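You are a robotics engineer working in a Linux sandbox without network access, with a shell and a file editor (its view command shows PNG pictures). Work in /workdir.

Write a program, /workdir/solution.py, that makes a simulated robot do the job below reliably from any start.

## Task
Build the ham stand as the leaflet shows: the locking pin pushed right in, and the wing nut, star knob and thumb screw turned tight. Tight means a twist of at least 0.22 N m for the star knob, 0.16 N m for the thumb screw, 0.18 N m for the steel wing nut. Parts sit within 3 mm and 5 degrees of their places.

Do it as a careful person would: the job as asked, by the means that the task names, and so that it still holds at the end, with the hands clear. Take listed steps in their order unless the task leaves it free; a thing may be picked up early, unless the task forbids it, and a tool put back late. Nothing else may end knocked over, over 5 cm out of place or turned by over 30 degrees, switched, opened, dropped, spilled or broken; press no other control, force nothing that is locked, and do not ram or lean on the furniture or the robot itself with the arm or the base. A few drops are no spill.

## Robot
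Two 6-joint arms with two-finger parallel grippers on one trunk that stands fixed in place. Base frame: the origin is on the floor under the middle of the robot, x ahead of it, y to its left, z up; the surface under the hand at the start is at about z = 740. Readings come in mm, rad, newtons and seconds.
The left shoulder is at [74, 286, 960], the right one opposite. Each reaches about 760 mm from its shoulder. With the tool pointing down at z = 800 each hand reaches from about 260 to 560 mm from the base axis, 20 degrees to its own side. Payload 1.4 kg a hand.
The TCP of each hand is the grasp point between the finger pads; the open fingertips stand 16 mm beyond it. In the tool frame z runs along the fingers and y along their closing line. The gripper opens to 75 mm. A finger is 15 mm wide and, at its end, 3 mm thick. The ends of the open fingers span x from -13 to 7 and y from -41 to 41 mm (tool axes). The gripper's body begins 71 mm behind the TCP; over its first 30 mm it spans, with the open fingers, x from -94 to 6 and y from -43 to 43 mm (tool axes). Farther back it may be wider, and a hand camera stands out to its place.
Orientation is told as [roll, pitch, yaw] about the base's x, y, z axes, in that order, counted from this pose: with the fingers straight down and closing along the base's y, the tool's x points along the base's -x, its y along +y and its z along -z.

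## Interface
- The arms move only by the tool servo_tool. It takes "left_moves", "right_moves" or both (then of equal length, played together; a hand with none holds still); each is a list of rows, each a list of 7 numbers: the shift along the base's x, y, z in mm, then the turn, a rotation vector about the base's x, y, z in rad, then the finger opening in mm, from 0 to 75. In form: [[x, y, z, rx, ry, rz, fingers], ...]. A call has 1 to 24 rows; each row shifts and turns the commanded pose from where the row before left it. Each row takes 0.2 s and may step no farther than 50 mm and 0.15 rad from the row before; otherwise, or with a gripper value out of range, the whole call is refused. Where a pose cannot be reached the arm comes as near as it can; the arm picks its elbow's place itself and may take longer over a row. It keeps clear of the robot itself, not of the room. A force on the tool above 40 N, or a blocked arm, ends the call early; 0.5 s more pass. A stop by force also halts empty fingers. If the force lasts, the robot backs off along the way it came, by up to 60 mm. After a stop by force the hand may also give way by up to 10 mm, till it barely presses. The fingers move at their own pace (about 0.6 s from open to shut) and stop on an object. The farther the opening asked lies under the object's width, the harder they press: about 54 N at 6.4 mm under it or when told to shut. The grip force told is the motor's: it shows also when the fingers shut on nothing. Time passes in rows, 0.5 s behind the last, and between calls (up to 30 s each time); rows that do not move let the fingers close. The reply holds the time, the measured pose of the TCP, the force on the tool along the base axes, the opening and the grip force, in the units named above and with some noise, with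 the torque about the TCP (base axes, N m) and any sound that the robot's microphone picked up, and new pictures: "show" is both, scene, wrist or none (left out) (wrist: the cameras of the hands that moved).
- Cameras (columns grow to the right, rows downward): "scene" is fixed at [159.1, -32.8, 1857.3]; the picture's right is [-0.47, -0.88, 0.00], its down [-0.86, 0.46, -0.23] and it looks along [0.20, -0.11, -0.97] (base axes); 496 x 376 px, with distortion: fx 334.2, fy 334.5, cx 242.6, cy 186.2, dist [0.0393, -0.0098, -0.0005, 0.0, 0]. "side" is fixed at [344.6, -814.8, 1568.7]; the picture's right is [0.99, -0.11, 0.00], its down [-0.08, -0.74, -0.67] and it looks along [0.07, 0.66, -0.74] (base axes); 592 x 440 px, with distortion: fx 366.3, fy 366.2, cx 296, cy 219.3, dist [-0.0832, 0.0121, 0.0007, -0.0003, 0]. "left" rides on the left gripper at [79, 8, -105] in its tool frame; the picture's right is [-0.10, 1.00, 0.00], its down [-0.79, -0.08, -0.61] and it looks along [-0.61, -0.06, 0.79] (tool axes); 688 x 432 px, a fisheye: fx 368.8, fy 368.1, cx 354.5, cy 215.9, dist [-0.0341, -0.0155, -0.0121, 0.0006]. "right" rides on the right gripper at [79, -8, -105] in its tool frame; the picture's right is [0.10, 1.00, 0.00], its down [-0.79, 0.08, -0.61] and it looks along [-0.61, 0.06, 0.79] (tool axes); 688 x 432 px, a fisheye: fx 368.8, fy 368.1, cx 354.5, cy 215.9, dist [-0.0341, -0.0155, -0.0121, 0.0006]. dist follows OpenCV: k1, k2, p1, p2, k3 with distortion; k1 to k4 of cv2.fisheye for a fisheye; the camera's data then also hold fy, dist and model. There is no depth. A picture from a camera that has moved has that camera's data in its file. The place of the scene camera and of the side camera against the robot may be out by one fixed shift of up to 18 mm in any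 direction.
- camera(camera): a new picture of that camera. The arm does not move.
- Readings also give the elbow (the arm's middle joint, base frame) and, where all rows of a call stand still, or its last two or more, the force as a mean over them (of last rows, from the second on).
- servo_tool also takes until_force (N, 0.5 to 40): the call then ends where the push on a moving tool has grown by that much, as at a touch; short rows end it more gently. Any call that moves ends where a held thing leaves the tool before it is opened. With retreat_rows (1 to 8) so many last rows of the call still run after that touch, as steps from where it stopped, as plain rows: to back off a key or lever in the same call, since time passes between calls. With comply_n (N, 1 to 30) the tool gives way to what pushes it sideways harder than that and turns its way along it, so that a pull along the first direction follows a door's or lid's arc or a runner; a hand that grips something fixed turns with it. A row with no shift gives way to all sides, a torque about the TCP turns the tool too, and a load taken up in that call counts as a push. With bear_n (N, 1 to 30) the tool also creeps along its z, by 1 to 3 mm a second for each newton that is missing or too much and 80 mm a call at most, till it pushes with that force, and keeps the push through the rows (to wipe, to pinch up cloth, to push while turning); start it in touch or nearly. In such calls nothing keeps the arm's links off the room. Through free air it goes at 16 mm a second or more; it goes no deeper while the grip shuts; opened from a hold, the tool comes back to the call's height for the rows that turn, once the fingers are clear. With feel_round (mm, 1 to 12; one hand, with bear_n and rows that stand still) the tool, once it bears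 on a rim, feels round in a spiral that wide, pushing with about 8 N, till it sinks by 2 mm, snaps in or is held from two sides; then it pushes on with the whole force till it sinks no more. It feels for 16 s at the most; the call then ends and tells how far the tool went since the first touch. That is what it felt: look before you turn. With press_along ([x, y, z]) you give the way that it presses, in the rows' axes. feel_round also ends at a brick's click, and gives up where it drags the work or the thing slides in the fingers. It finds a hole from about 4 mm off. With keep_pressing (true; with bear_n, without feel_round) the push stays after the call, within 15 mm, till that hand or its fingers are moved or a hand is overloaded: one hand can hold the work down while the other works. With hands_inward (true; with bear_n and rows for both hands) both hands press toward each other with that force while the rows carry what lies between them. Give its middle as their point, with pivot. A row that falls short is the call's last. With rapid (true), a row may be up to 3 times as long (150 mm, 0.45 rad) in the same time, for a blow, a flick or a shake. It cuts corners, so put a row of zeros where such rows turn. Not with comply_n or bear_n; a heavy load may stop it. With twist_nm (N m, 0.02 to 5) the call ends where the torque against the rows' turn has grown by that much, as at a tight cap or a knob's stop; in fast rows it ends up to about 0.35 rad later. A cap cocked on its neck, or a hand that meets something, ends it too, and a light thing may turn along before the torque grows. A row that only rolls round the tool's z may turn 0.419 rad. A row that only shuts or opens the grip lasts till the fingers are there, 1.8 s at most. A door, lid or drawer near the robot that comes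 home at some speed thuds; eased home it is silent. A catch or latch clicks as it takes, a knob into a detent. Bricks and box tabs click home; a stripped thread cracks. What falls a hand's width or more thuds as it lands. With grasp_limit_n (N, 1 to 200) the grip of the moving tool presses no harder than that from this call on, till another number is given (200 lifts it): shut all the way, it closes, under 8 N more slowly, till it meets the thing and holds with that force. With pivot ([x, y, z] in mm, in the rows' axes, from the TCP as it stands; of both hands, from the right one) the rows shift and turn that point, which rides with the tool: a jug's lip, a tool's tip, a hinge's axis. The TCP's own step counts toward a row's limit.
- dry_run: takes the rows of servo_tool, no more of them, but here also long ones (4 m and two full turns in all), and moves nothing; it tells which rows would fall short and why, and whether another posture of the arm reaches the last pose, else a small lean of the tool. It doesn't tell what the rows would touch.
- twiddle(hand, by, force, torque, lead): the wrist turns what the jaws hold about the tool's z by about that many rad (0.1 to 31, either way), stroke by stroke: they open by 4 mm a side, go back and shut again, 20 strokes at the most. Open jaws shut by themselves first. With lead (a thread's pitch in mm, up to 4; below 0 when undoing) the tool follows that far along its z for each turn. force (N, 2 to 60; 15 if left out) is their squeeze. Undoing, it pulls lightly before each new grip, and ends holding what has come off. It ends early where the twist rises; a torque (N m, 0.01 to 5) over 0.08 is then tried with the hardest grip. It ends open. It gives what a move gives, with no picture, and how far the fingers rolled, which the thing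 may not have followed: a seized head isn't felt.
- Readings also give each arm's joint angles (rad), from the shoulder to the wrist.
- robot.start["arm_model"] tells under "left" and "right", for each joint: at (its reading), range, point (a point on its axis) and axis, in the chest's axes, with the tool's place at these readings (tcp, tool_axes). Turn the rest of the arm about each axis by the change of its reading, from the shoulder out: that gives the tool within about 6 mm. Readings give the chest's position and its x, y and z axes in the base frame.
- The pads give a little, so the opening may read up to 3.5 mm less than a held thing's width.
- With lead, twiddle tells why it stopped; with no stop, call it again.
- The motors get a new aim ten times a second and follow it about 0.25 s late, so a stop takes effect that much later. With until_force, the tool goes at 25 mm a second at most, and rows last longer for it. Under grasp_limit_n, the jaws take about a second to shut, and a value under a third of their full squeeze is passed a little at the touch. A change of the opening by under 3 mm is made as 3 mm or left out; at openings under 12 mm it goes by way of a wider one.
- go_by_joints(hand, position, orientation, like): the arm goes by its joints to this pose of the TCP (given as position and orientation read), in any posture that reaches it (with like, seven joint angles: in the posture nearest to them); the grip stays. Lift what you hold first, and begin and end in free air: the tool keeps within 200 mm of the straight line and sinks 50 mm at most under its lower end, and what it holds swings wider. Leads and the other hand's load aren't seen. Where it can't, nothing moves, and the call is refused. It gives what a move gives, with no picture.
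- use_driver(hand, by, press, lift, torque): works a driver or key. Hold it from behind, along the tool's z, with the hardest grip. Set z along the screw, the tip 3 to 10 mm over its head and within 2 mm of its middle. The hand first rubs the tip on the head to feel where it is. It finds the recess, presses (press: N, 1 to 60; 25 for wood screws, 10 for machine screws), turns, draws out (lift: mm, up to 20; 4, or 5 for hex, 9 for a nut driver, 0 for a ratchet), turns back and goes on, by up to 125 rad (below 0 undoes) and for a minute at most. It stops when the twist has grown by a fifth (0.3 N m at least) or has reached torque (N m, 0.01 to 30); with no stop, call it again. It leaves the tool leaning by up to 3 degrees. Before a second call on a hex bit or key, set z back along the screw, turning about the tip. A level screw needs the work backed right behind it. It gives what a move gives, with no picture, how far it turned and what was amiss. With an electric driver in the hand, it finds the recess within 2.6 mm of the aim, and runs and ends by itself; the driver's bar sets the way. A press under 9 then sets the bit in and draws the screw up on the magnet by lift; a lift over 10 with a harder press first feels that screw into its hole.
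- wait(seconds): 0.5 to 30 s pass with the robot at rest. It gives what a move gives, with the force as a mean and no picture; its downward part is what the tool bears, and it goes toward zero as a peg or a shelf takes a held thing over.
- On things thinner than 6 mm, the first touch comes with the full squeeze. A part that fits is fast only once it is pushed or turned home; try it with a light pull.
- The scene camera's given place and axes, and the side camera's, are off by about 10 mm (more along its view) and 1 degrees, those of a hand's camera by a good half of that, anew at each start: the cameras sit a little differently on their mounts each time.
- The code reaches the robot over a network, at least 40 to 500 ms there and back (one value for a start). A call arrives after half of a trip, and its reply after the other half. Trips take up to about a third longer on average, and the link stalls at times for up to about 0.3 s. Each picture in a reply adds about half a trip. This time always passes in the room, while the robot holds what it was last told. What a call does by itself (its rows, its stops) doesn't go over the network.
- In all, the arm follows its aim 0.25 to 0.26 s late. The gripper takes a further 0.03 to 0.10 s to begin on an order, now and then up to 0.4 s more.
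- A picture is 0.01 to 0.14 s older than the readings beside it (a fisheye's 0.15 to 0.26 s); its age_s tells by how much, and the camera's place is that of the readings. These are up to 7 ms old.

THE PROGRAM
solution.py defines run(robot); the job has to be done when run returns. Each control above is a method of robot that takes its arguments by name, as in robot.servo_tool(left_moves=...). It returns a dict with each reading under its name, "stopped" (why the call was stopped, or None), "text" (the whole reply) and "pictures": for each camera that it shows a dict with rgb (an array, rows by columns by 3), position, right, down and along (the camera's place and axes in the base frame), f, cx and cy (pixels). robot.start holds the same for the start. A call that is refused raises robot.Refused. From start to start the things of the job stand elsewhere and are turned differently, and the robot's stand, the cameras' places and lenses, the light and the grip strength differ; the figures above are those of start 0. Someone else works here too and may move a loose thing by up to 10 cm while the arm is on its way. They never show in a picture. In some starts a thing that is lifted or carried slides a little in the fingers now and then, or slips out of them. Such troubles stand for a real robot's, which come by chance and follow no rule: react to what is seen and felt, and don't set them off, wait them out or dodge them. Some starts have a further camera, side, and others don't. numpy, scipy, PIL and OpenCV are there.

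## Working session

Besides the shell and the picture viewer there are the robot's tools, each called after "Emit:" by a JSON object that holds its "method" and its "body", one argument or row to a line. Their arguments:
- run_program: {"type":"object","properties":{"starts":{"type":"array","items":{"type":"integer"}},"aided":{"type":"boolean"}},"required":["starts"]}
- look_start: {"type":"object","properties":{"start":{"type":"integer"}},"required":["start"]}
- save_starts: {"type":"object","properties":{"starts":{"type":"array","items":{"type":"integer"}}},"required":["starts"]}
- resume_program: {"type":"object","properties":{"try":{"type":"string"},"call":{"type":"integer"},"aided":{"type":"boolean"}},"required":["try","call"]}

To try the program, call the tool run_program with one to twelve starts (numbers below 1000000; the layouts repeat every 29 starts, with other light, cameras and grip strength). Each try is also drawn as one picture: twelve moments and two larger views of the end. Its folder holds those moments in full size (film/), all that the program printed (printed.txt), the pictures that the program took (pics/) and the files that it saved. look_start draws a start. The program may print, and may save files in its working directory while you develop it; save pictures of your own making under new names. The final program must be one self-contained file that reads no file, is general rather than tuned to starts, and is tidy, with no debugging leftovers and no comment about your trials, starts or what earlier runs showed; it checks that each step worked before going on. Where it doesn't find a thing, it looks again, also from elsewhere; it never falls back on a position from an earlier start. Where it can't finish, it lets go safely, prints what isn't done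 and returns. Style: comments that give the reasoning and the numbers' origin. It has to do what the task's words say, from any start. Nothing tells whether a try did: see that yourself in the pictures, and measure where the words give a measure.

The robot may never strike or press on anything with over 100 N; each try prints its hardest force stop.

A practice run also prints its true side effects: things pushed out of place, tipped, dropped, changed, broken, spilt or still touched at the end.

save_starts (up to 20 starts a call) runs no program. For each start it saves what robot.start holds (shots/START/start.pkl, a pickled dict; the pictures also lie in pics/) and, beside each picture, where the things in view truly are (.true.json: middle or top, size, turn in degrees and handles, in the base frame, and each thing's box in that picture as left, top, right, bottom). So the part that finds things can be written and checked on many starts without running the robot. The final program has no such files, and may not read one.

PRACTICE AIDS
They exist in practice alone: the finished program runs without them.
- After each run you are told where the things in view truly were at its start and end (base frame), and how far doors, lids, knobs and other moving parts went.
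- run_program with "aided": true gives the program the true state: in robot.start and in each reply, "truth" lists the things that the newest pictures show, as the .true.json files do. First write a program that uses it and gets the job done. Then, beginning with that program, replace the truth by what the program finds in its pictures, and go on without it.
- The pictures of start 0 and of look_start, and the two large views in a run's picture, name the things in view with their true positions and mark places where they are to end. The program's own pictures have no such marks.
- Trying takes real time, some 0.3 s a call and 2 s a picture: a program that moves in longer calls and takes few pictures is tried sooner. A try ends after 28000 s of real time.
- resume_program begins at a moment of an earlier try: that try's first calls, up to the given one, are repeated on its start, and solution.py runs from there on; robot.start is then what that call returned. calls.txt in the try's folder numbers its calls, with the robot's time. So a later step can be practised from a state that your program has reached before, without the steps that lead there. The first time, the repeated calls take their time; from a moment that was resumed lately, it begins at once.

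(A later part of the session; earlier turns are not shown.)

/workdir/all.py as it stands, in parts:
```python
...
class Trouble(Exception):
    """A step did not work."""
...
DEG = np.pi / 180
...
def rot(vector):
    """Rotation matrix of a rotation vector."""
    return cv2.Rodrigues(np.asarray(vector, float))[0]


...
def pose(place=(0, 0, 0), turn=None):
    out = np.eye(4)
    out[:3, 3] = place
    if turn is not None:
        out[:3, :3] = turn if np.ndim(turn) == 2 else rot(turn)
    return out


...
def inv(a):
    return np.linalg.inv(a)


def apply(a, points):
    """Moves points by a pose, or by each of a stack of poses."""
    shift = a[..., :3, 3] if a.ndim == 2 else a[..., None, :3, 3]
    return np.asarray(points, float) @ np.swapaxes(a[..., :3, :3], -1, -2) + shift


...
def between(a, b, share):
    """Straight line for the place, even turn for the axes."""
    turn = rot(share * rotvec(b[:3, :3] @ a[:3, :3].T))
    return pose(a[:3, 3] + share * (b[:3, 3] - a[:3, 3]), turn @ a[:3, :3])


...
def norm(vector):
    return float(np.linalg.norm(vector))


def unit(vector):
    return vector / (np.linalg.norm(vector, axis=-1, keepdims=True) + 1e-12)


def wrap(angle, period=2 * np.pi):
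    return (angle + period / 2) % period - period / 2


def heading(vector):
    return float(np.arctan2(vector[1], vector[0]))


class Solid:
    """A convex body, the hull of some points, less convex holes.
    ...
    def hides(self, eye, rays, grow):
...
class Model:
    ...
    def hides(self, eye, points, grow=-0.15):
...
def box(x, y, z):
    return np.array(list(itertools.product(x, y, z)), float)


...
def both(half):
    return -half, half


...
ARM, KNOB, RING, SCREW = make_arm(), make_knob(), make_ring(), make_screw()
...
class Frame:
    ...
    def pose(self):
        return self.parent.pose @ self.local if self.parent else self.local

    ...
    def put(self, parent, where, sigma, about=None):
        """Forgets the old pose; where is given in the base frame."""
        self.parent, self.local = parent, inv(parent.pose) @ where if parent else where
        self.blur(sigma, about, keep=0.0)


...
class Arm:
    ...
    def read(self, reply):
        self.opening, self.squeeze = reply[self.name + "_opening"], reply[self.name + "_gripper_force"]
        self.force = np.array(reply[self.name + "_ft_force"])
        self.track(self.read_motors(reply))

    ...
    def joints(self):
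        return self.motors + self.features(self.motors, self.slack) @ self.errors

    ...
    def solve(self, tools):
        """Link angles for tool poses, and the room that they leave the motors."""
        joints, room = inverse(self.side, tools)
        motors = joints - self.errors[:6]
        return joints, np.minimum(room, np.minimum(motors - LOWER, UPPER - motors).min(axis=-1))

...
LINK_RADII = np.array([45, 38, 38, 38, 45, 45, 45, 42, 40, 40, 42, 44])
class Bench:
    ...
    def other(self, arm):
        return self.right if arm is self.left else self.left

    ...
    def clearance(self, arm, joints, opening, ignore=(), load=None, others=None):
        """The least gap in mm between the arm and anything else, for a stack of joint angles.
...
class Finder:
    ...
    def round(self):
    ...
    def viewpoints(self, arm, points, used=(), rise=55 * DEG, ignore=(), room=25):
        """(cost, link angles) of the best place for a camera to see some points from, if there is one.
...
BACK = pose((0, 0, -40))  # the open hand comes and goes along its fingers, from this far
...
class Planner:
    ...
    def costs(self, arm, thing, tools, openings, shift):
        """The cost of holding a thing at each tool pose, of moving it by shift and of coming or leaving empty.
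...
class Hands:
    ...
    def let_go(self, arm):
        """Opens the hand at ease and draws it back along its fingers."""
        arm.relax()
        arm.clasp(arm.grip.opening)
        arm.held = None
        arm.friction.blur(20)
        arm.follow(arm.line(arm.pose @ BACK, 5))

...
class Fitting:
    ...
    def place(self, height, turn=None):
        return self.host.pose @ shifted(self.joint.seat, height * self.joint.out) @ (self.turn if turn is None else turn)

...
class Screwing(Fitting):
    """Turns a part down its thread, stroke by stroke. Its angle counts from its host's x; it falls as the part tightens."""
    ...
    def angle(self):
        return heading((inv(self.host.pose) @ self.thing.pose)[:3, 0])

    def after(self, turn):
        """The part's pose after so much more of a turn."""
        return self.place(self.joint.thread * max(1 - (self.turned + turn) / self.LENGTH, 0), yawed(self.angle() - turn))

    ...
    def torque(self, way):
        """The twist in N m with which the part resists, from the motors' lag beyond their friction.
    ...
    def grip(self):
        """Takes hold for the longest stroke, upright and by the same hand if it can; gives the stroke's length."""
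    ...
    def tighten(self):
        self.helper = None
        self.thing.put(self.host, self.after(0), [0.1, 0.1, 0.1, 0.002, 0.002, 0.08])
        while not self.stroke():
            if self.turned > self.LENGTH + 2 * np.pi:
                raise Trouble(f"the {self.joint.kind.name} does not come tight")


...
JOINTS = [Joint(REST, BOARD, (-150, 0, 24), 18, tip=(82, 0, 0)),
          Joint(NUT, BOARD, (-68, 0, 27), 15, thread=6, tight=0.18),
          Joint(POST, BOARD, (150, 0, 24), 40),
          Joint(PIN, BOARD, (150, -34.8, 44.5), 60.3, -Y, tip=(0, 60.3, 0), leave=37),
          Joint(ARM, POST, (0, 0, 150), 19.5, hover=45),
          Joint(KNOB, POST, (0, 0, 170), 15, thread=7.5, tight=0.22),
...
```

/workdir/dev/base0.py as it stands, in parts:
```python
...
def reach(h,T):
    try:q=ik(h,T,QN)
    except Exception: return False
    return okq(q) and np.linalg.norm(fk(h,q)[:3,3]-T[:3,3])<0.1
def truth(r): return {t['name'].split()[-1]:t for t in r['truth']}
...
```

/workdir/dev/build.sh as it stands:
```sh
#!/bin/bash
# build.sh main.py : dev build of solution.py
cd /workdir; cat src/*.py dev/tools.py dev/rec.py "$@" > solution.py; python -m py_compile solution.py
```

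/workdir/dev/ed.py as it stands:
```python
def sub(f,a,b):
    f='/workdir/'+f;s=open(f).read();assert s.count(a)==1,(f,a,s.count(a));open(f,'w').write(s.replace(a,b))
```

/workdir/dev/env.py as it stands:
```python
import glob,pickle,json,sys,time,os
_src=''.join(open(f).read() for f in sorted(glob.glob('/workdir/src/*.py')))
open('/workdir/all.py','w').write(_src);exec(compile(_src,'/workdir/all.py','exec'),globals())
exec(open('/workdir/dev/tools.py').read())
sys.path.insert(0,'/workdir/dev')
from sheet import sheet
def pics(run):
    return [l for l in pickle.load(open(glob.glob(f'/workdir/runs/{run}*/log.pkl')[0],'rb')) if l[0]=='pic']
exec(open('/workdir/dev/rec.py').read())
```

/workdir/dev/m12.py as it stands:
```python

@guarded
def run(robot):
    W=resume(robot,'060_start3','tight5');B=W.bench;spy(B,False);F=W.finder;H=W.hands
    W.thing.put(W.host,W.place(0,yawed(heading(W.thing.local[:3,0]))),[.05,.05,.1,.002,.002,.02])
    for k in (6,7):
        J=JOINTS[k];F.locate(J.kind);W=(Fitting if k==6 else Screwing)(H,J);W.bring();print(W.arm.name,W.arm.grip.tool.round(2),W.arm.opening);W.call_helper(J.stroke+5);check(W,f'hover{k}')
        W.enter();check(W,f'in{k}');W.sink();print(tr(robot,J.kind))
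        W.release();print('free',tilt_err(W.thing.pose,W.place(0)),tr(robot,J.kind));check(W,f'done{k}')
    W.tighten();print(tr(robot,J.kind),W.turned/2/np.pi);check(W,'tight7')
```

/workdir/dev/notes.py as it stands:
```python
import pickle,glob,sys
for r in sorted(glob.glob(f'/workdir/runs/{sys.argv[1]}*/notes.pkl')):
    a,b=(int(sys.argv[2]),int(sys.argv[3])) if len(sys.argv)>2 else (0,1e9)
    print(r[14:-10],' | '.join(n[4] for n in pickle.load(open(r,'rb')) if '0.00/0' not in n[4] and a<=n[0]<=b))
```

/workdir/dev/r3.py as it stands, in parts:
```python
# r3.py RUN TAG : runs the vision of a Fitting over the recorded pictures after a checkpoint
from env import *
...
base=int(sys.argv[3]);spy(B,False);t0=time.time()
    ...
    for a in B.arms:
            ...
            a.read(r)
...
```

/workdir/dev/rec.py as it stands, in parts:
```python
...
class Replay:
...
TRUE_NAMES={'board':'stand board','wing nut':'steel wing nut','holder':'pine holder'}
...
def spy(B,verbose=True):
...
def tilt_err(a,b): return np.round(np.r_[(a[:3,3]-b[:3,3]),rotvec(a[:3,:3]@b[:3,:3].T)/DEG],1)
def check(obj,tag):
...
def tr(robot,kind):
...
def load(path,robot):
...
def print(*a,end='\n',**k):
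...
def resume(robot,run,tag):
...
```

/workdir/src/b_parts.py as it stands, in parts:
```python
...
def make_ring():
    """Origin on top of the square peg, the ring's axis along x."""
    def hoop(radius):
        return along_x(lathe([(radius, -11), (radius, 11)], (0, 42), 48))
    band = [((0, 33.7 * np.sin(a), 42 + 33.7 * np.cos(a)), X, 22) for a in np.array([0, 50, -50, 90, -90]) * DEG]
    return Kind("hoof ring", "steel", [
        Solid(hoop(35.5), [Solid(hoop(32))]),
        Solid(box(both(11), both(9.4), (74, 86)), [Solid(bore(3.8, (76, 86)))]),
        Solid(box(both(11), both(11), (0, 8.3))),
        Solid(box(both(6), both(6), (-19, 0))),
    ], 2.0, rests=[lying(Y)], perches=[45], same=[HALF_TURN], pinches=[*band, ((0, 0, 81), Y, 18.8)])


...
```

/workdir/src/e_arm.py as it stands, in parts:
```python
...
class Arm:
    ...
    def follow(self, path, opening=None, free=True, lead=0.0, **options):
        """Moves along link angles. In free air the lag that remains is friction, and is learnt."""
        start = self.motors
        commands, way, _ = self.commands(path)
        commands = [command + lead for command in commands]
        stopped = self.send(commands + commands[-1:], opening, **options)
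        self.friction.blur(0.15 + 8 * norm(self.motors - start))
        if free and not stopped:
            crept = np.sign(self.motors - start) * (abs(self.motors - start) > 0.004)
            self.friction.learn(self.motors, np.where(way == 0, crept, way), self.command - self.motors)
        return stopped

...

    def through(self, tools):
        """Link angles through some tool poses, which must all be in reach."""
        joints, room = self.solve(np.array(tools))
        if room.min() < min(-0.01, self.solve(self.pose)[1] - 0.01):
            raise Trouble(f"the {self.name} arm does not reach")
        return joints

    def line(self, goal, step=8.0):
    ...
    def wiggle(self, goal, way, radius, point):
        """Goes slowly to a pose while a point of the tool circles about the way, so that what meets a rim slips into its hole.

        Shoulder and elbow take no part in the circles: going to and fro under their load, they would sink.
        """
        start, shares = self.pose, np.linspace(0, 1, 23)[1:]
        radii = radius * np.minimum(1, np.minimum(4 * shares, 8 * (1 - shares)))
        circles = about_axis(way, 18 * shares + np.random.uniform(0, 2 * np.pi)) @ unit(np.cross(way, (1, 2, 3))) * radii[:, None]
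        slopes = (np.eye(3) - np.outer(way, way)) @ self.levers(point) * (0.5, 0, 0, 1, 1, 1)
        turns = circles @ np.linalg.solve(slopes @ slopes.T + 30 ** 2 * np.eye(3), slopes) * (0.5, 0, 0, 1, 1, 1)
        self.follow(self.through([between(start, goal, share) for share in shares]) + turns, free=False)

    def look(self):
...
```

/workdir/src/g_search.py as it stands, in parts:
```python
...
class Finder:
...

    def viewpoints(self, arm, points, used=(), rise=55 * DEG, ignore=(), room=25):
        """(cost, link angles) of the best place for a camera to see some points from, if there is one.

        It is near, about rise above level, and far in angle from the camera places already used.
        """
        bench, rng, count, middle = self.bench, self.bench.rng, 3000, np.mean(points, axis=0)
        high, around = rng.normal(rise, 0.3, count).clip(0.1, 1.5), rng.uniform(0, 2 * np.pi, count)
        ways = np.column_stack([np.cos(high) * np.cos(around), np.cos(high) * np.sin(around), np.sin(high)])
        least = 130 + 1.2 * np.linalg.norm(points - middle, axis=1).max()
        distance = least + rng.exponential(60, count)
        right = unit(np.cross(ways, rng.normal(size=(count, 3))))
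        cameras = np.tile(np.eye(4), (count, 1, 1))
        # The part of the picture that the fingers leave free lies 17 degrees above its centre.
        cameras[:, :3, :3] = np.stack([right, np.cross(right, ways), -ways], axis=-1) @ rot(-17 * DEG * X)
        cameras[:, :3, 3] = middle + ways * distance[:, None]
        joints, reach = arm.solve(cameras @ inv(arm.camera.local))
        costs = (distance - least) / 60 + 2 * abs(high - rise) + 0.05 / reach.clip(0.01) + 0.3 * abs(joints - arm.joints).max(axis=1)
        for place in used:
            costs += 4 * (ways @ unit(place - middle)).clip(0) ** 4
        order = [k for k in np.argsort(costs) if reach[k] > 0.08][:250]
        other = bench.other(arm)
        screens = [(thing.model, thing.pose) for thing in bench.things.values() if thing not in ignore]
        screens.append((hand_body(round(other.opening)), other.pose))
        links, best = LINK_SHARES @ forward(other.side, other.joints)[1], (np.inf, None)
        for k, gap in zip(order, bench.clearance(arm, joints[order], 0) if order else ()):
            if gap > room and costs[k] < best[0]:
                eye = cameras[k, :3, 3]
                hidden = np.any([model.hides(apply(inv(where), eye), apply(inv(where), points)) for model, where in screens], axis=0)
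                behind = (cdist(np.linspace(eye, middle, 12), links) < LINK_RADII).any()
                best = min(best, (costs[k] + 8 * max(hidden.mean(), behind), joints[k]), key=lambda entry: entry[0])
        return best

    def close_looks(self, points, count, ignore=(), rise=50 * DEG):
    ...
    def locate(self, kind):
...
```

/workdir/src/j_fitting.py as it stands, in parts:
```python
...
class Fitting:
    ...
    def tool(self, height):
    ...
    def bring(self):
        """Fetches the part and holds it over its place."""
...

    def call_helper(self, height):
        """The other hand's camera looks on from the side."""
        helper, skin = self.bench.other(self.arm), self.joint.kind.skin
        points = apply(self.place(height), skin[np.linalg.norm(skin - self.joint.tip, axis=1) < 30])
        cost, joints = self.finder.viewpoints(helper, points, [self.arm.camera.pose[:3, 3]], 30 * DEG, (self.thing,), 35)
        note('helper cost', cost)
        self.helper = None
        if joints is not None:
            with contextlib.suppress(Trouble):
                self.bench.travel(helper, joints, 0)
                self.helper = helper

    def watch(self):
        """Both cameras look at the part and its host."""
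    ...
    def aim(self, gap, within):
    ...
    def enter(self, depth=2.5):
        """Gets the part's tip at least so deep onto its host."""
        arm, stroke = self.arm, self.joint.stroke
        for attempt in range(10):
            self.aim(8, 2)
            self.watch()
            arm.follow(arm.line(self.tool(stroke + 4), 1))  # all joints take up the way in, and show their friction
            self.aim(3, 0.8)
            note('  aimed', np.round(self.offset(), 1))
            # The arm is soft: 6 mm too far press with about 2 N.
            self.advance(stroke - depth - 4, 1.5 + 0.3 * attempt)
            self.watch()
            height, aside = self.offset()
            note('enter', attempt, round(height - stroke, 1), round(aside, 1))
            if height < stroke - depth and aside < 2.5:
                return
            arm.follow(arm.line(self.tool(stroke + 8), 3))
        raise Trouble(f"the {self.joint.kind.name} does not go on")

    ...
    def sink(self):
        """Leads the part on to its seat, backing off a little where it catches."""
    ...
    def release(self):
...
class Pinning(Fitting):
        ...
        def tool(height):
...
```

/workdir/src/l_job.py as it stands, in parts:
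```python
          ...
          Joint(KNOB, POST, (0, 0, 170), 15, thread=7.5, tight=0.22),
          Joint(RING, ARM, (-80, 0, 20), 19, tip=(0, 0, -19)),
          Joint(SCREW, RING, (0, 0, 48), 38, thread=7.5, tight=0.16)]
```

View /workdir/v/a.png

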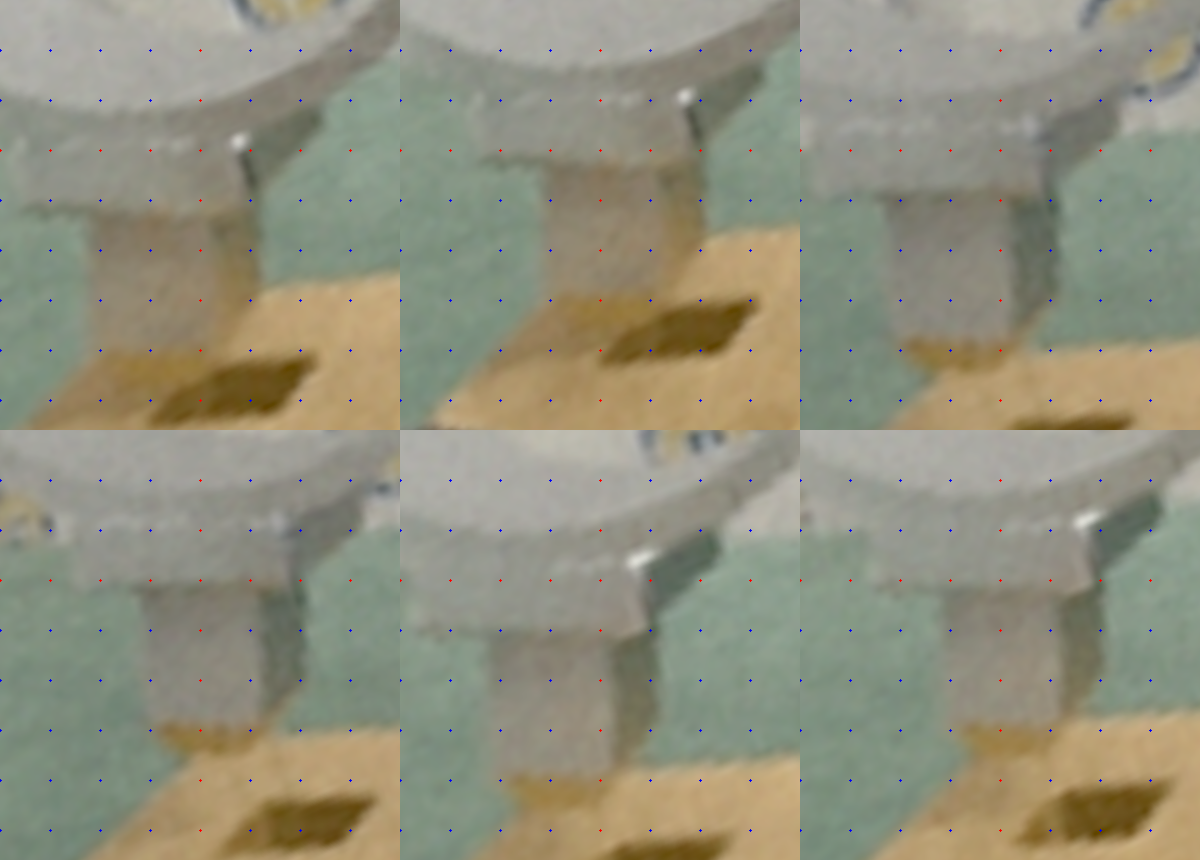

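```bash
cd /workdir; export OMP_NUM_THREADS=1; python - <<'E'
import sys;sys.path.insert(0,'dev')
from ed import sub
sub('src/b_parts.py',"Solid(box(both(6), both(6), (-19, 0))),","Solid(np.vstack([box(both(6), both(6), (-14.5, 0)), box(both(4), both(4), (-18,))])),")
sub('src/l_job.py',"(-80, 0, 20), 19, tip=(0, 0, -19))","(-80, 0, 20), 18, tip=(0, 0, -18))")
E
python dev/r3.py 061 hover6 1228 | head -8; dev/build.sh dev/m12.py
```

```text
l28:ring 0.67/124/0 d0.0/0.2 | l28:ight 0.30/79/1 d1.5/0.2 | l28: arm 0.63/6/0 d0.6/0.1 [-0.3  1.8  7.4  1.4 -0.4  0.8]
r29:oard 0.56/114/0 d0.4/0.1 | r29:ight 0.56/157/12 d2.9/0.4 | r29: arm 0.58/102/4 d1.5/0.2 | r29: arm 0.64/103/3 d2.6/0.8 | r29:ring 0.41/172/8 d4.9/0.5 | r29:ring 0.46/172/4 d4.8/5.3 [ 4.  -1.9  4.8  0.8 -6.4  0.9]
l34:ring 0.67/113/2 d2.1/1.1 | l34:ight 0.46/73/8 d3.8/0.6 | l34: arm 0.58/17/1 d0.8/0.3 | l34: arm 0.78/19/1 d0.5/1.6 [ 8.  -2.1  1.3 -0.5 -9.3  0.6]
r35:oard 0.55/114/2 d2.3/0.3 | r35:ight 0.71/64/18 d2.7/0.6 | r35: arm 0.60/101/2 d1.7/0.7 | r35:ring 0.46/160/2 d0.9/0.9 | r35:ring 0.46/160/1 d1.4/1.1 [ 6.4 -2.   0.7 -0.8 -8.1  1.1]
l40:ring 0.65/112/1 d0.0/0.9 | l40:ight 0.49/51/8 d3.5/0.5 [ 7.  -3.2 10.  -1.1 -6.  -0.6]
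r41:oard 0.50/129/1 d0.5/0.1 | r41:ight 0.58/172/2 d0.5/0.1 | r41: arm 0.60/107/1 d0.8/0.2 | r41:ring 0.43/164/2 d1.4/1.0 | r41:ring 0.43/164/1 d1.7/1.2 [ 5.8 -3.3 10.  -1.1 -4.8 -0.6]
l46:ring 0.68/113/1 d0.3/1.2 | l46:ight 0.54/97/1 d1.1/0.2 | l46: arm 0.77/17/1 d0.5/0.1 [ 9.4 -0.6  1.4 -0.3 -7.2  0.6]
r47:oard 0.52/123/1 d0.4/0.0 | r47:ight 0.51/165/41 d1.8/0.0 | r47: arm 0.30/102/5 d1.5/0.1 | r47: arm 0.65/101/1 d2.0/1.3 | r47:ring 0.46/159/3 d1.8/0.9 | r47:ring 0.46/159/1 d1.8/1.1 [ 9.8 -1.3  1.  -0.3 -5.   0.1]
```

Emit:
{"method": "resume_program", "body": {
  "try": "060_start3",
  "call": 1228,
  "aided": true
}}

```text
start 3: the program ran to its end; ended at 2781 s after 101 calls; force stops 0; side effects: jamonero ring is still touched; picture: runs/062_start3/film.png
truly, at the start (base frame, mm): stand board middle [419.0, -87.0, 772.0], turned -89.0 degrees; spiked rest middle [297.0, 373.0, 765.0], turned 109.0 degrees; upright middle [517.0, 404.0, 832.0], turned -123.0 degrees; locking pin middle [293.0, -328.0, 751.0], turned 163.0 degrees; wooden arm middle [585.0, -402.0, 750.0], turned -101.0 degrees; hoof ring middle [442.0, 259.0, 818.0], turned -91.0 degrees; steel wing nut middle [295.0, -99.0, 747.0], turned -139.0 degrees; star knob middle [456.0, -363.0, 751.0], turned 128.0 degrees; thumb screw middle [547.0, 155.0, 748.0], turned 176.0 degrees; pine holder middle [442.0, 264.0, 762.0], turned -91.0 degrees; leaflet middle [722.0, -101.0, 873.0], turned -88.0 degrees
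truly, at the end (base frame, mm): stand board middle [418.0, -87.0, 772.0], turned -89.0 degrees; spiked rest middle [417.0, 29.0, 789.0], turned -89.0 degrees; upright middle [420.0, -235.0, 857.0], turned 91.0 degrees; locking pin middle [402.0, -237.0, 784.0], turned 91.0 degrees; wooden arm middle [420.0, -194.0, 923.0], turned -90.0 degrees; hoof ring middle [426.0, -152.0, 989.0], turned -91.0 degrees; steel wing nut middle [417.0, -19.0, 778.0], turned 37.0 degrees; star knob middle [420.0, -234.0, 946.0], turned -30.0 degrees; thumb screw middle [547.0, 155.0, 748.0], turned 176.0 degrees; leaflet middle [722.0, -101.0, 873.0], turned -88.0 degrees
EXC <run_path>.Trouble: the hoof ring does not go on
```

```bash
cd /workdir; export OMP_NUM_THREADS=1; cat runs/062_start3/log.txt; python dev/notes.py 062 20 60;  python dev/show.py 062 big ring 29 35 41 47
```

```text
alike [66.4]
left [[ 0.   -1.    0.    0.  ]
 [-0.38  0.    0.92 21.2 ]
 [-0.92  0.   -0.38 65.58]
 [ 0.    0.    0.    1.  ]] 21.6
helper cost inf
== ck hover6 call 1251
  aimed [20.9  0.4]
enter 0 2.0 1.4
  aimed [21.3  0.3]
enter 1 2.6 3.2
  aimed [21.6  0.6]
enter 2 1.8 1.5
  aimed [21.7  0.5]
enter 3 2.2 2.8
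  aimed [20.6  0.7]
enter 4 2.3 4.0
  aimed [21.7  0.7]
enter 5 2.1 3.2
  aimed [22.5  0.4]
enter 6 2.4 2.8
  aimed [22.2  0.6]
enter 7 2.4 2.5
  aimed [21.5  0.4]
enter 8 2.7 1.5
  aimed [21.3  0.3]
enter 9 2.6 3.4
enter:1991 < run:2303 < run:2292 Trouble('the hoof ring does not go on')
calls 102 pics 0 real 157 robot 145 clock 2781.2
062_start3 l21:ring 0.62/121/8 d2.1/4.8 | l21:oard 0.63/63/1 d1.7/0.2 | l27:ring 0.65/124/0 d0.2/0.2 | l27:ight 0.55/78/13 d5.3/0.3 | l27: arm 0.55/11/3 d0.8/0.1 | l27: arm 0.74/11/1 d1.3/1.0 | l31:ring 0.64/124/0 d0.1/0.2 | l31:ight 0.58/80/3 d2.0/0.1 | l31: arm 0.80/22/1 d0.8/1.1 | l34:ring 0.67/124/0 d0.0/0.1 | l34:ight 0.55/69/2 d1.6/0.1 | l34: arm 0.76/12/0 d0.2/0.1 | l39:ring 0.67/124/0 d0.1/0.2 | l39:ight 0.62/78/4 d2.1/0.0 | l39: arm 0.80/21/1 d0.4/0.2 | l41:ring 0.65/124/0 d0.1/0.1 | l41:ight 0.67/51/1 d0.9/0.1 | l46:ring 0.67/124/0 d0.1/0.1 | l46:ight 0.60/80/9 d3.7/0.4 | l46: arm 0.79/26/2 d0.6/0.3 | l49:ring 0.66/124/0 d0.1/0.1 | l49:ight 0.60/78/3 d1.8/0.3 | l49: arm 0.71/15/0 d0.1/0.1 | l54:ring 0.66/124/0 d0.1/0.2 | l54:ight 0.60/80/1 d1.0/0.1 | l54: arm 0.84/22/0 d0.3/0.1 | l56:ring 0.65/124/0 d0.0/0.1 | l56:ight 0.59/75/2 d1.1/0.1 | l56: arm 0.75/20/0 d0.2/0.2
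```

View /workdir/v/a.png

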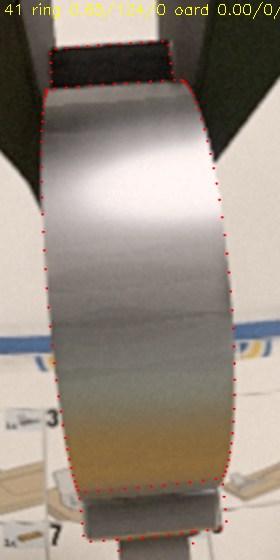

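```bash
cd /workdir; export OMP_NUM_THREADS=1; cat > dev/q2.py <<'E'
from env import *
robot=Replay('062*');W=load('/workdir/runs/062_start3/ck_hover6.pkl',robot);B=W.bench;F=W.finder;arm=B.right
skin=RING.skin;points=apply(W.place(23),skin[np.linalg.norm(skin-W.joint.tip,axis=1)<30])
for i in range(4):
    t=time.time();c,j=F.viewpoints(arm,points,[W.arm.camera.pose[:3,3]],30*DEG,(W.thing,),35);print(c,time.time()-t)
rng=B.rng;count=60000;rise=30*DEG;middle=points.mean(0)
high, around = rng.normal(rise, 0.3, count).clip(0.1, 1.5), rng.uniform(0, 2 * np.pi, count)
ways = np.column_stack([np.cos(high) * np.cos(around), np.cos(high) * np.sin(around), np.sin(high)])
least = 130 + 1.2 * np.linalg.norm(points - middle, axis=1).max()
distance = least + rng.exponential(60, count)
right = unit(np.cross(ways, rng.normal(size=(count, 3))))
cameras = np.tile(np.eye(4), (count, 1, 1))
cameras[:, :3, :3] = np.stack([right, np.cross(right, ways), -ways], axis=-1) @ rot(-17 * DEG * X)
cameras[:, :3, 3] = middle + ways * distance[:, None]
t=time.time();joints, reach = arm.solve(cameras @ inv(arm.camera.local));print(time.time()-t,least,(reach>.08).mean())
k=np.flatnonzero(reach>.08)[:3000];t=time.time();gap=np.concatenate([B.clearance(arm,joints[k[i:i+250]],0) for i in range(0,len(k),250)]);print(time.time()-t,len(k),(gap>35).mean(),(gap>20).mean())
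g=k[gap>35]
print(np.column_stack([high[g]/DEG,around[g]/DEG,distance[g]]).round()[:40].T)
print(W.arm.camera.pose[:3,3]-middle)
E
python dev/q2.py
```

```text
2.771721122165117 0.547698974609375
2.7456507526741496 0.19858622550964355
2.89181545363741 0.2001338005065918
2.5597799974694224 0.2442152500152588
0.052896976470947266 150.65281190063843 0.18188333333333334
2.1108789443969727 3000 0.016666666666666666 0.05533333333333333
[[ 24.  44.  32.  31.  16.  35.   6.   6.  15.  38.  49.   6.  11.  35.  44.  20.  16.   6.  21.   6.  25.  58.  37.  32.   6.  22.  10.  11.  49.  11.   6.  12.  32.   8.  34.  40.  40.  29.  29.
   25.]
 [216. 216. 225. 220. 224. 213. 228. 241. 224. 235. 228. 226. 228. 213. 212. 219. 217. 228. 214. 247. 238. 256. 210. 203. 253. 226. 225. 242. 225. 241. 219. 250. 225. 257. 222. 232. 228. 228. 226.
  223.]
 [269. 311. 270. 273. 234. 292. 298. 277. 253. 265. 330. 322. 256. 287. 311. 256. 274. 307. 235. 241. 267. 272. 296. 340. 248. 295. 316. 303. 347. 295. 249. 260. 269. 247. 232. 265. 295. 253. 246.
  302.]]
[-115.962    3.325   26.835]
```

```bash
cd /workdir; export OMP_NUM_THREADS=1; python - <<'E'
import sys;sys.path.insert(0,'dev')
from ed import sub
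sub('src/g_search.py','''    def viewpoints(self, arm, points, used=(), rise=55 * DEG, ignore=(), room=25):
        """(cost, link angles) of the best place for a camera to see some points from, if there is one.

        It is near, about rise above level, and far in angle from the camera places already used.
        """
        bench, rng, count, middle = self.bench, self.bench.rng, 3000, np.mean(points, axis=0)''','''    def viewpoints(self, arm, points, used=(), rise=55 * DEG, ignore=(), others=(None,)):
        """(cost, link angles) of the best place for a camera to see some points from, if there is one.

        It is near, about rise above level, far in angle from the camera places already used,
        and clear of the other arm at each of some link angles.
        """
        bench, rng, count, middle = self.bench, self.bench.rng, 9000, np.mean(points, axis=0)''')
sub('src/g_search.py','''        order = [k for k in np.argsort(costs) if reach[k] > 0.08][:250]
''','''        order = [k for k in np.argsort(costs) if reach[k] > 0.08]
''')
sub('src/g_search.py','''        for k, gap in zip(order, bench.clearance(arm, joints[order], 0) if order else ()):
            if gap > room and costs[k] < best[0]:
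                eye = cameras[k, :3, 3]
                hidden = np.any([model.hides(apply(inv(where), eye), apply(inv(where), points)) for model, where in screens], axis=0)
                behind = (cdist(np.linspace(eye, middle, 12), links) < LINK_RADII).any()
                best = min(best, (costs[k] + 8 * max(hidden.mean(), behind), joints[k]), key=lambda entry: entry[0])
        return best
''','''        while order and costs[order[0]] < best[0]:
            free, order = np.array(order[:200]), order[200:]
            for angles in others:
                free = free[bench.clearance(arm, joints[free], 0, others=angles) > 22] if len(free) else free
            for k in free[costs[free] < best[0]]:
                eye = cameras[k, :3, 3]
                hidden = np.any([model.hides(apply(inv(where), eye), apply(inv(where), points)) for model, where in screens], axis=0)
                behind = (cdist(np.linspace(eye, middle, 12), links) < LINK_RADII).any()
                best = min(best, (costs[k] + 8 * max(hidden.mean(), behind), joints[k]), key=lambda entry: entry[0])
        return best
''')
sub('src/j_fitting.py','''    def call_helper(self, height):
        """The other hand's camera looks on from the side."""
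        helper, skin = self.bench.other(self.arm), self.joint.kind.skin
        points = apply(self.place(height), skin[np.linalg.norm(skin - self.joint.tip, axis=1) < 30])
        cost, joints = self.finder.viewpoints(helper, points, [self.arm.camera.pose[:3, 3]], 30 * DEG, (self.thing,), 35)
''','''    def call_helper(self):
        """The other hand's camera looks on from the side; if it did already, from a new one."""
        helper, joint, skin = self.bench.other(self.arm), self.joint, self.joint.kind.skin
        points = apply(self.place(joint.stroke + 5), skin[np.linalg.norm(skin - joint.tip, axis=1) < 30])
        used = [arm.camera.pose[:3, 3] for arm in filter(None, (self.arm, self.helper))]
        others = None, self.arm.solve(self.tool(joint.thread))[0]
        cost, joints = self.finder.viewpoints(helper, points, used, 30 * DEG, (self.thing,), others)
''')
sub('src/j_fitting.py','''            self.aim(8, 2)
            self.watch()
''','''            self.aim(8, 2)
            if attempt % 3 == 0:
                self.call_helper()
            self.watch()
''')
E
cat > dev/q2.py <<'E'
from env import *
robot=Replay('062*');W=load('/workdir/runs/062_start3/ck_hover6.pkl',robot);B=W.bench;F=W.finder;arm=B.right
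skin=RING.skin;points=apply(W.place(23),skin[np.linalg.norm(skin-W.joint.tip,axis=1)<30])
for i in range(5):
    t=time.time();c,j=F.viewpoints(arm,points,[W.arm.camera.pose[:3,3]],30*DEG,(W.thing,),(None,W.arm.solve(W.tool(0))[0]));print(c,time.time()-t)
E
python dev/q2.py
cat > dev/m15.py <<'E'

@guarded
def run(robot):
    W=resume(robot,'062_start3','hover6');B=W.bench;spy(B,False);F=W.finder;H=W.hands
    for k in (6,7):
        J=JOINTS[k]
        if k==7: F.locate(J.kind);W=Screwing(H,J);W.bring();print(W.arm.name,W.arm.grip.tool.round(2),W.arm.opening);check(W,f'hover{k}')
        W.enter();check(W,f'in{k}');W.sink();print(tr(robot,J.kind))
        W.release();print('free',tilt_err(W.thing.pose,W.place(0)),tr(robot,J.kind));check(W,f'done{k}')
    W.tighten();print(tr(robot,J.kind),W.turned/2/np.pi);check(W,'tight7')
E
dev/build.sh dev/m15.py
```

```text
2.3985071942201195 0.797605037689209
2.4594916834722027 0.52669358253479
2.3243613820782265 0.5226254463195801
2.3906194091521207 0.5192487239837646
2.672916928579928 0.5190882682800293
```

Emit:
{"method": "resume_program", "body": {
  "try": "062_start3",
  "call": 1251,
  "aided": true
}}

```text
start 3: the program ran to its end; ended at 2929 s after 132 calls; force stops 0; side effects: none; picture: runs/063_start3/film.png
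truly, at the start (base frame, mm): stand board middle [419.0, -87.0, 772.0], turned -89.0 degrees; spiked rest middle [297.0, 373.0, 765.0], turned 109.0 degrees; upright middle [517.0, 404.0, 832.0], turned -123.0 degrees; locking pin middle [293.0, -328.0, 751.0], turned 163.0 degrees; wooden arm middle [585.0, -402.0, 750.0], turned -101.0 degrees; hoof ring middle [442.0, 259.0, 818.0], turned -91.0 degrees; steel wing nut middle [295.0, -99.0, 747.0], turned -139.0 degrees; star knob middle [456.0, -363.0, 751.0], turned 128.0 degrees; thumb screw middle [547.0, 155.0, 748.0], turned 176.0 degrees; pine holder middle [442.0, 264.0, 762.0], turned -91.0 degrees; leaflet middle [722.0, -101.0, 873.0], turned -88.0 degrees
truly, at the end (base frame, mm): stand board middle [418.0, -86.0, 772.0], turned -89.0 degrees; spiked rest middle [417.0, 29.0, 789.0], turned -89.0 degrees; upright middle [421.0, -235.0, 857.0], turned 91.0 degrees; locking pin middle [402.0, -237.0, 784.0], turned 91.0 degrees; wooden arm middle [421.0, -194.0, 923.0], turned -90.0 degrees; hoof ring middle [421.0, -153.0, 966.0], turned -92.0 degrees; steel wing nut middle [417.0, -19.0, 778.0], turned 37.0 degrees; star knob middle [421.0, -233.0, 946.0], turned -30.0 degrees; thumb screw middle [421.0, -152.0, 1020.0], turned 68.0 degrees; leaflet middle [722.0, -101.0, 873.0], turned -88.0 degrees
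EXC <run_path>.Trouble: the left arm does not reach
```

```bash
cd /workdir; export OMP_NUM_THREADS=1; cat runs/063_start3/log.txt
```

```text
helper cost 2.386541107497153
  aimed [20.   0.5]
enter 0 -6.0 0.3
== ck in6 call 1265
sink 0 [1.6 0.5] lowest 0.0
hoof ring in board [ 69.1   3.8 228. ] yaw -1 tilt 1 foot [915.0, 1022.0]
  [20] SHORT ["1: the arm can't take that pose from this posture; short by 0.0 mm and 0.07 rad)"]
free [ 0.   0.1  0.   0.1 -0.1  0.2] hoof ring in board [ 66.    1.8 226. ] yaw 0 tilt 1 foot [913.0, 1019.0]
== ck done6 call 1276
alike [47.1]
right [[ 0.   -1.    0.    0.  ]
 [-0.79  0.    0.61 -3.04]
 [-0.61  0.   -0.79 59.97]
 [ 0.    0.    0.    1.  ]] 33.0
== ck hover7 call 1316
helper cost 2.1970561593310505
  aimed [41.7  0.4]
enter 0 -6.4 2.6
  aimed [41.1  0.6]
enter 1 -2.8 0.6
== ck in7 call 1337
sink 0 [7.1 1.3] lowest 7.5
thumb screw in board [ 64.   -2.1 281. ] yaw -2 tilt 4 foot [988.0, 1055.0]
free [0.2 0.1 7.6 0.2 0.1 0.1] thumb screw in board [ 66.    1.8 281. ] yaw -2 tilt 1 foot [988.0, 1054.0]
== ck done7 call 1348
stroke left 109 lean 75 op 33.0 0.0 [7.6 0.7]
    [0.06 0.37 0.03] 33.0
stroke left 92 lean 75 op 4.2 0.3 [7.  0.4]
    [0.24 0.07] 3.9
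through:1010 < line:1018 < let_go:1856 < stroke:2146 < tighten:2152 < run:2313 < run:2300 Trouble('the left arm does not reach')
calls 133 pics 0 real 213 robot 196 clock 2929.2
```

View /workdir/runs/063_start3/film.png

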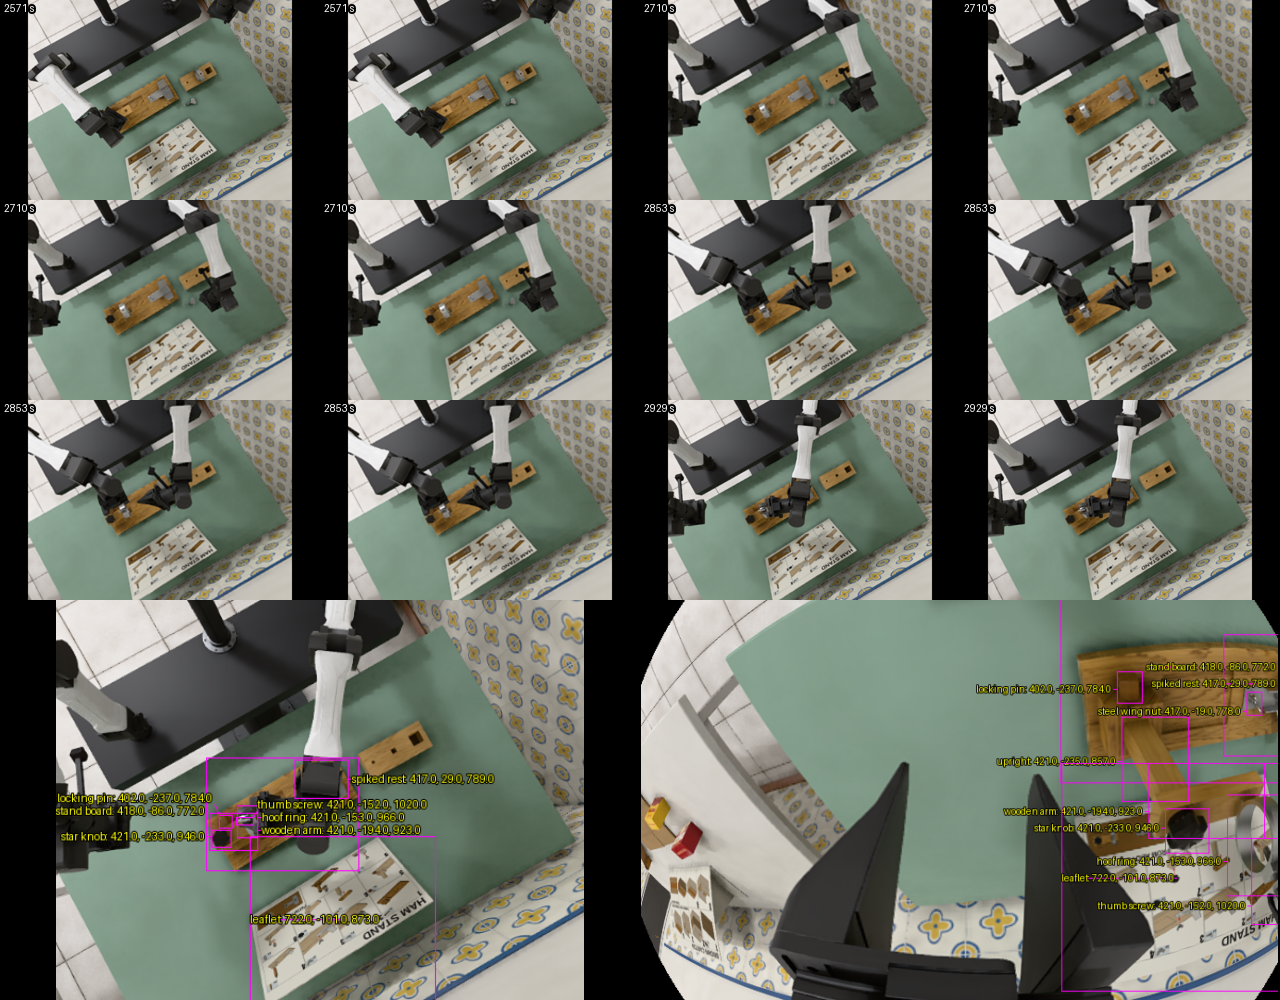

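```bash
cd /workdir; export OMP_NUM_THREADS=1; cat > dev/q3.py <<'E'
from env import *
robot=Replay('063*');W=load('/workdir/runs/063_start3/ck_done7.pkl',robot);B=W.bench;a=B.left
print(a.errors[:6])
for i in range(1348-1251,len(robot.all)):
    n,kw,r=robot.all[i]
    if 'left_moves' in kw:
        a.read(r);j,room=a.solve(np.array([a.pose,a.pose@BACK]));print(i,len(kw['left_moves']),a.motors.round(2),room.round(2),a.opening,a.force,r['left_torque'],[ (t['yaw'],t['foot_top_z']) for t in r.get('truth',[]) if 'screw' in t['name'] and r['pictures']])
print(j)
E
python dev/q3.py; tail -30 runs/063_start3/printed.txt
```

```text
[ 0.012 -0.026  0.01  -0.04   0.009  0.014]
97 2 [0.45 0.54 1.36 0.51 0.57 1.62] [0.41 0.36] 0.0 [-1.2 -0.1 -0.7] [0.03, -0.01, -0.03] [(-91.0, [988.0, 1054.0])]
99 24 [0.96 0.44 0.94 0.43 1.89 0.76] [0.39 0.66] 50.2 [-1.9  3.6 -3.2] [-0.03, 0.06, -0.02] []
100 21 [1.19 0.59 1.21 0.41 2.66 0.58] [0.3  0.24] 50.2 [-1.   0.3  1.6] [0.03, -0.03, 0.05] []
101 2 [1.19 0.58 1.2  0.41 2.66 0.58] [0.3  0.24] 50.2 [ 0.1  2.  -0.5] [-0.07, -0.01, 0.0] [(-91.0, [988.0, 1054.0])]
102 6 [1.15 0.65 1.13 0.42 2.66 0.57] [0.3  0.24] 50.2 [-1.6  3.6 -1.8] [-0.02, -0.06, 0.05] []
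103 3 [1.15 0.65 1.13 0.42 2.65 0.57] [0.32 0.26] 50.2 [-0.9  1.2 -1.4] [-0.01, 0.01, 0.02] []
104 2 [1.15 0.65 1.12 0.42 2.64 0.57] [0.32 0.26] 50.2 [-0.1  1.  -1.1] [0.03, -0.01, 0.0] [(-91.0, [988.0, 1054.0])]
105 5 [1.11 0.66 1.12 0.35 2.58 0.49] [0.38 0.33] 50.2 [-1.5  0.5 -0.1] [0.04, 0.04, 0.05] []
106 3 [1.11 0.66 1.12 0.36 2.58 0.51] [0.39 0.33] 50.2 [ 0.   1.  -1.4] [0.02, -0.01, -0.02] []
107 3 [1.11 0.66 1.12 0.37 2.58 0.52] [0.39 0.33] 50.2 [ 0.7  0.6 -0.9] [0.02, 0.0, -0.02] []
108 3 [1.11 0.66 1.12 0.38 2.58 0.51] [0.39 0.33] 50.2 [-0.4  1.6 -1.5] [-0.06, -0.03, 0.01] []
109 3 [1.11 0.66 1.12 0.39 2.58 0.52] [0.39 0.33] 50.2 [-1.1  1.1 -0.6] [0.03, 0.03, -0.01] []
110 3 [1.11 0.66 1.12 0.37 2.58 0.51] [0.39 0.33] 50.2 [-0.1  0.6 -0.4] [0.03, 0.0, -0.03] []
111 2 [1.11 0.66 1.12 0.37 2.58 0.52] [0.39 0.33] 33.0 [ 1.2 -0.3 -0.2] [0.02, 0.02, 0.0] []
112 14 [ 0.86  0.38  1.64 -0.15  1.51  0.01] [1.28 1.17] 33.0 [ 0.9 -2.8 -1. ] [-0.03, 0.09, 0.05] []
113 14 [ 0.64  0.72  1.04  0.42  0.46 -0.53] [0.3  0.25] 33.0 [-5.7  2.1  1.2] [0.0, 0.11, 0.06] []
114 5 [ 0.63  0.86  0.74  0.74  0.37 -0.71] [0.17 0.08] 33.0 [-5.9  2.5  0.9] [-0.04, 0.07, 0.08] []
115 1 [ 0.63  0.88  0.72  0.76  0.37 -0.71] [0.14 0.05] 33.0 [-6.2  2.2 -3.3] [-0.22, 0.06, -0.01] []
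116 2 [ 0.63  0.88  0.71  0.77  0.38 -0.72] [0.14 0.04] 49.9 [-0.2  0.8  0.4] [-0.03, 0.02, -0.03] []
117 11 [ 0.56  0.91  0.56  1.01  0.33 -0.87] [ 0.02 -0.18] 49.9 [-2.9  0.9 -1.5] [0.05, -0.02, 0.01] []
118 24 [ 0.82  0.37  1.04  0.68  1.36 -0.33] [0.54 0.65] 20.0 [0.  1.3 0.1] [0.07, 0.05, -0.02] []
119 16 [ 1.12  0.34  1.64 -0.04  2.31  0.26] [0.66 0.59] 20.0 [ 2.1 -2.7 -0.1] [0.07, 0.06, -0.07] []
120 2 [ 1.12  0.35  1.64 -0.04  2.31  0.26] [0.65 0.59] 20.0 [ 1.1 -0.9  0.6] [0.01, 0.02, 0.0] [(161.0, [988.0, 1053.0])]
121 6 [ 1.07  0.41  1.58 -0.04  2.26  0.24] [0.7  0.64] 20.0 [-2.5  3.3 -0.3] [0.02, -0.01, 0.02] []
122 3 [ 1.07  0.4   1.58 -0.06  2.24  0.24] [0.72 0.66] 20.0 [-0.7  0.1 -1.1] [0.03, 0.02, 0.04] []
123 2 [ 1.07  0.41  1.58 -0.06  2.25  0.24] [0.72 0.66] 20.0 [-0.3 -0.8  0.1] [0.05, 0.02, 0.05] [(161.0, [988.0, 1053.0])]
124 5 [ 1.05  0.47  1.51 -0.06  2.23  0.21] [0.73 0.68] 20.0 [-2.   3.8 -0.8] [-0.04, 0.03, 0.01] []
125 3 [ 1.05  0.47  1.51 -0.06  2.22  0.2 ] [0.74 0.69] 20.0 [-0.5  0.7 -0.7] [-0.06, 0.0, 0.01] []
126 3 [ 1.05  0.47  1.51 -0.05  2.22  0.21] [0.74 0.69] 20.0 [ 0.3  0.2 -0.8] [-0.05, -0.06, -0.02] []
127 3 [ 1.05  0.47  1.51 -0.05  2.22  0.22] [0.74 0.69] 20.0 [ 0.  -0.3 -0.8] [-0.05, -0.05, -0.03] []
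128 2 [ 1.05  0.47  1.51 -0.05  2.22  0.22] [0.74 0.69] 4.2 [-0.8  1.2  0.7] [-0.03, -0.05, -0.01] []
129 13 [ 0.75  0.42  1.61 -0.16  1.09 -0.13] [0.93 0.88] 3.9 [-2.1  1.3 -0.5] [-0.18, 0.06, 0.08] []
130 16 [ 0.62  0.9   0.69  0.8   0.32 -0.8 ] [ 0.12 -0.03] 3.9 [-5.7  1.8 -0.2] [-0.09, 0.05, 0.05] []
131 1 [ 0.62  0.9   0.68  0.82  0.32 -0.81] [ 0.11 -0.05] 3.9 [-2.1 -0.3 -0.4] [-0.15, 0.08, 0.01] []
132 2 [ 0.62  0.9   0.71  0.79  0.32 -0.8 ] [ 0.14 -0.01] 20.0 [ 4.4 -2.1  1.9] [0.06, 0.05, -0.02] []
[[ 0.638  0.89   0.732  0.751  0.337 -0.789]
 [ 0.565  0.955  0.538  1.055  0.29  -0.974]]
EXC <run_path>.Trouble: the left arm does not reach
```

```bash
cd /workdir; export OMP_NUM_THREADS=1; python - <<'E'
import sys;sys.path.insert(0,'dev')
from ed import sub
sub('src/e_arm.py','''    def through(self, tools):
        """Link angles through some tool poses, which must all be in reach."""
        joints, room = self.solve(np.array(tools))
        if room.min() < min(-0.01, self.solve(self.pose)[1] - 0.01):
            raise Trouble(f"the {self.name} arm does not reach")
        return joints
''','''    def through(self, tools):
        """Link angles through some tool poses, as far as these are in reach."""
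        joints, room = self.solve(np.array(tools))
        return joints[np.minimum.accumulate(room > min(-0.01, self.solve(self.pose)[1] - 0.01))]
''')
sub('src/e_arm.py','''        start = self.motors
        commands, way, _ = self.commands(path)
''','''        if not len(path):
            return "out of reach"
        start = self.motors
        commands, way, _ = self.commands(path)
''')
sub('src/e_arm.py','''        self.follow(self.through([between(start, goal, share) for share in shares]) + turns, free=False)
''','''        path = self.through([between(start, goal, share) for share in shares])
        self.follow(path + turns[:len(path)], free=False)
''')
E
cat > dev/m16.py <<'E'

def true_yaw(robot,kind):
    t=robot.truth[TRUE_NAMES.get(kind.name,kind.name)];b=robot.truth['stand board'];return f"yaw {t['yaw']:.0f} top {t['foot_top_z']} board {b['centre']} {b['yaw']}"
def stroke(self,robot,limit,slow):
    before=self.angle();run=self.grip();self.turned+=wrap(before-self.angle());print('   true',true_yaw(robot,SCREW),'turned',round(self.turned/DEG))
    arm=self.arm;grip=inv(self.after(0))@arm.pose
    run=min(run,1.1) if slow else min(run,self.LENGTH-0.5-self.turned)
    turns=np.linspace(0,run,23)[1:];path=arm.through([self.after(t)@grip for t in turns]);way=arm.commands(path)[1]
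    oa=arm.anchor;arm.anchor=lambda:(print('   at stop: lagtorque',round(self.torque(way),2),arm.reply[arm.name+'_torque'],arm.force),oa())
    n=len(robot.log);stopped=arm.follow(path,free=False,twist_nm=limit);del arm.anchor
    turn=-heading((inv(self.after(0))@arm.pose@inv(grip))[:3,0]);self.thing.put(self.host,self.after(turn),[.05,.05,.1,.002,.002,.08]);self.turned+=turn
    print('   asked',round(run/DEG),'got',round(turn/DEG),'calls',len(robot.log)-n,'lagtorque',round(self.torque(way),2),arm.reply[arm.name+'_torque'],arm.opening,'stop',stopped)
    self.hands.let_go(arm);return stopped
@guarded
def run(robot):
    W=resume(robot,'063_start3','done7');B=W.bench;spy(B,False);F=W.finder;H=W.hands
    W.helper=None;W.thing.put(W.host,W.after(0),[.1,.1,.1,.002,.002,.08])
    for i in range(30):
        if W.turned>W.LENGTH-0.7: break
        stroke(W,robot,0.15,False)
    check(W,'near7')
    for limit in (0.15,0.15,0.2,0.3,0.4):
        stroke(W,robot,limit,True)
    W.watch();print(true_yaw(robot,SCREW))
E
dev/build.sh dev/m16.py
```

```text
(no output)
```

Emit:
{"method": "resume_program", "body": {
  "try": "063_start3",
  "call": 1348,
  "aided": true
}}

```text
start 3: the program ran to its end; ended at 3821 s after 449 calls; force stops 0; side effects: none; picture: runs/064_start3/film.png
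truly, at the start (base frame, mm): stand board middle [419.0, -87.0, 772.0], turned -89.0 degrees; spiked rest middle [297.0, 373.0, 765.0], turned 109.0 degrees; upright middle [517.0, 404.0, 832.0], turned -123.0 degrees; locking pin middle [293.0, -328.0, 751.0], turned 163.0 degrees; wooden arm middle [585.0, -402.0, 750.0], turned -101.0 degrees; hoof ring middle [442.0, 259.0, 818.0], turned -91.0 degrees; steel wing nut middle [295.0, -99.0, 747.0], turned -139.0 degrees; star knob middle [456.0, -363.0, 751.0], turned 128.0 degrees; thumb screw middle [547.0, 155.0, 748.0], turned 176.0 degrees; pine holder middle [442.0, 264.0, 762.0], turned -91.0 degrees; leaflet middle [722.0, -101.0, 873.0], turned -88.0 degrees
truly, at the end (base frame, mm): stand board middle [418.0, -86.0, 772.0], turned -89.0 degrees; spiked rest middle [417.0, 29.0, 789.0], turned -89.0 degrees; upright middle [421.0, -235.0, 857.0], turned 91.0 degrees; locking pin middle [402.0, -237.0, 784.0], turned 91.0 degrees; wooden arm middle [422.0, -194.0, 923.0], turned -90.0 degrees; hoof ring middle [422.0, -153.0, 966.0], turned -93.0 degrees; steel wing nut middle [418.0, -18.0, 778.0], turned 37.0 degrees; star knob middle [422.0, -233.0, 946.0], turned -29.0 degrees; thumb screw middle [422.0, -152.0, 1013.0], turned -64.0 degrees; leaflet middle [722.0, -101.0, 873.0], turned -88.0 degrees
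EXC <run_path>.Trouble: the thumb screw is not where it was
```

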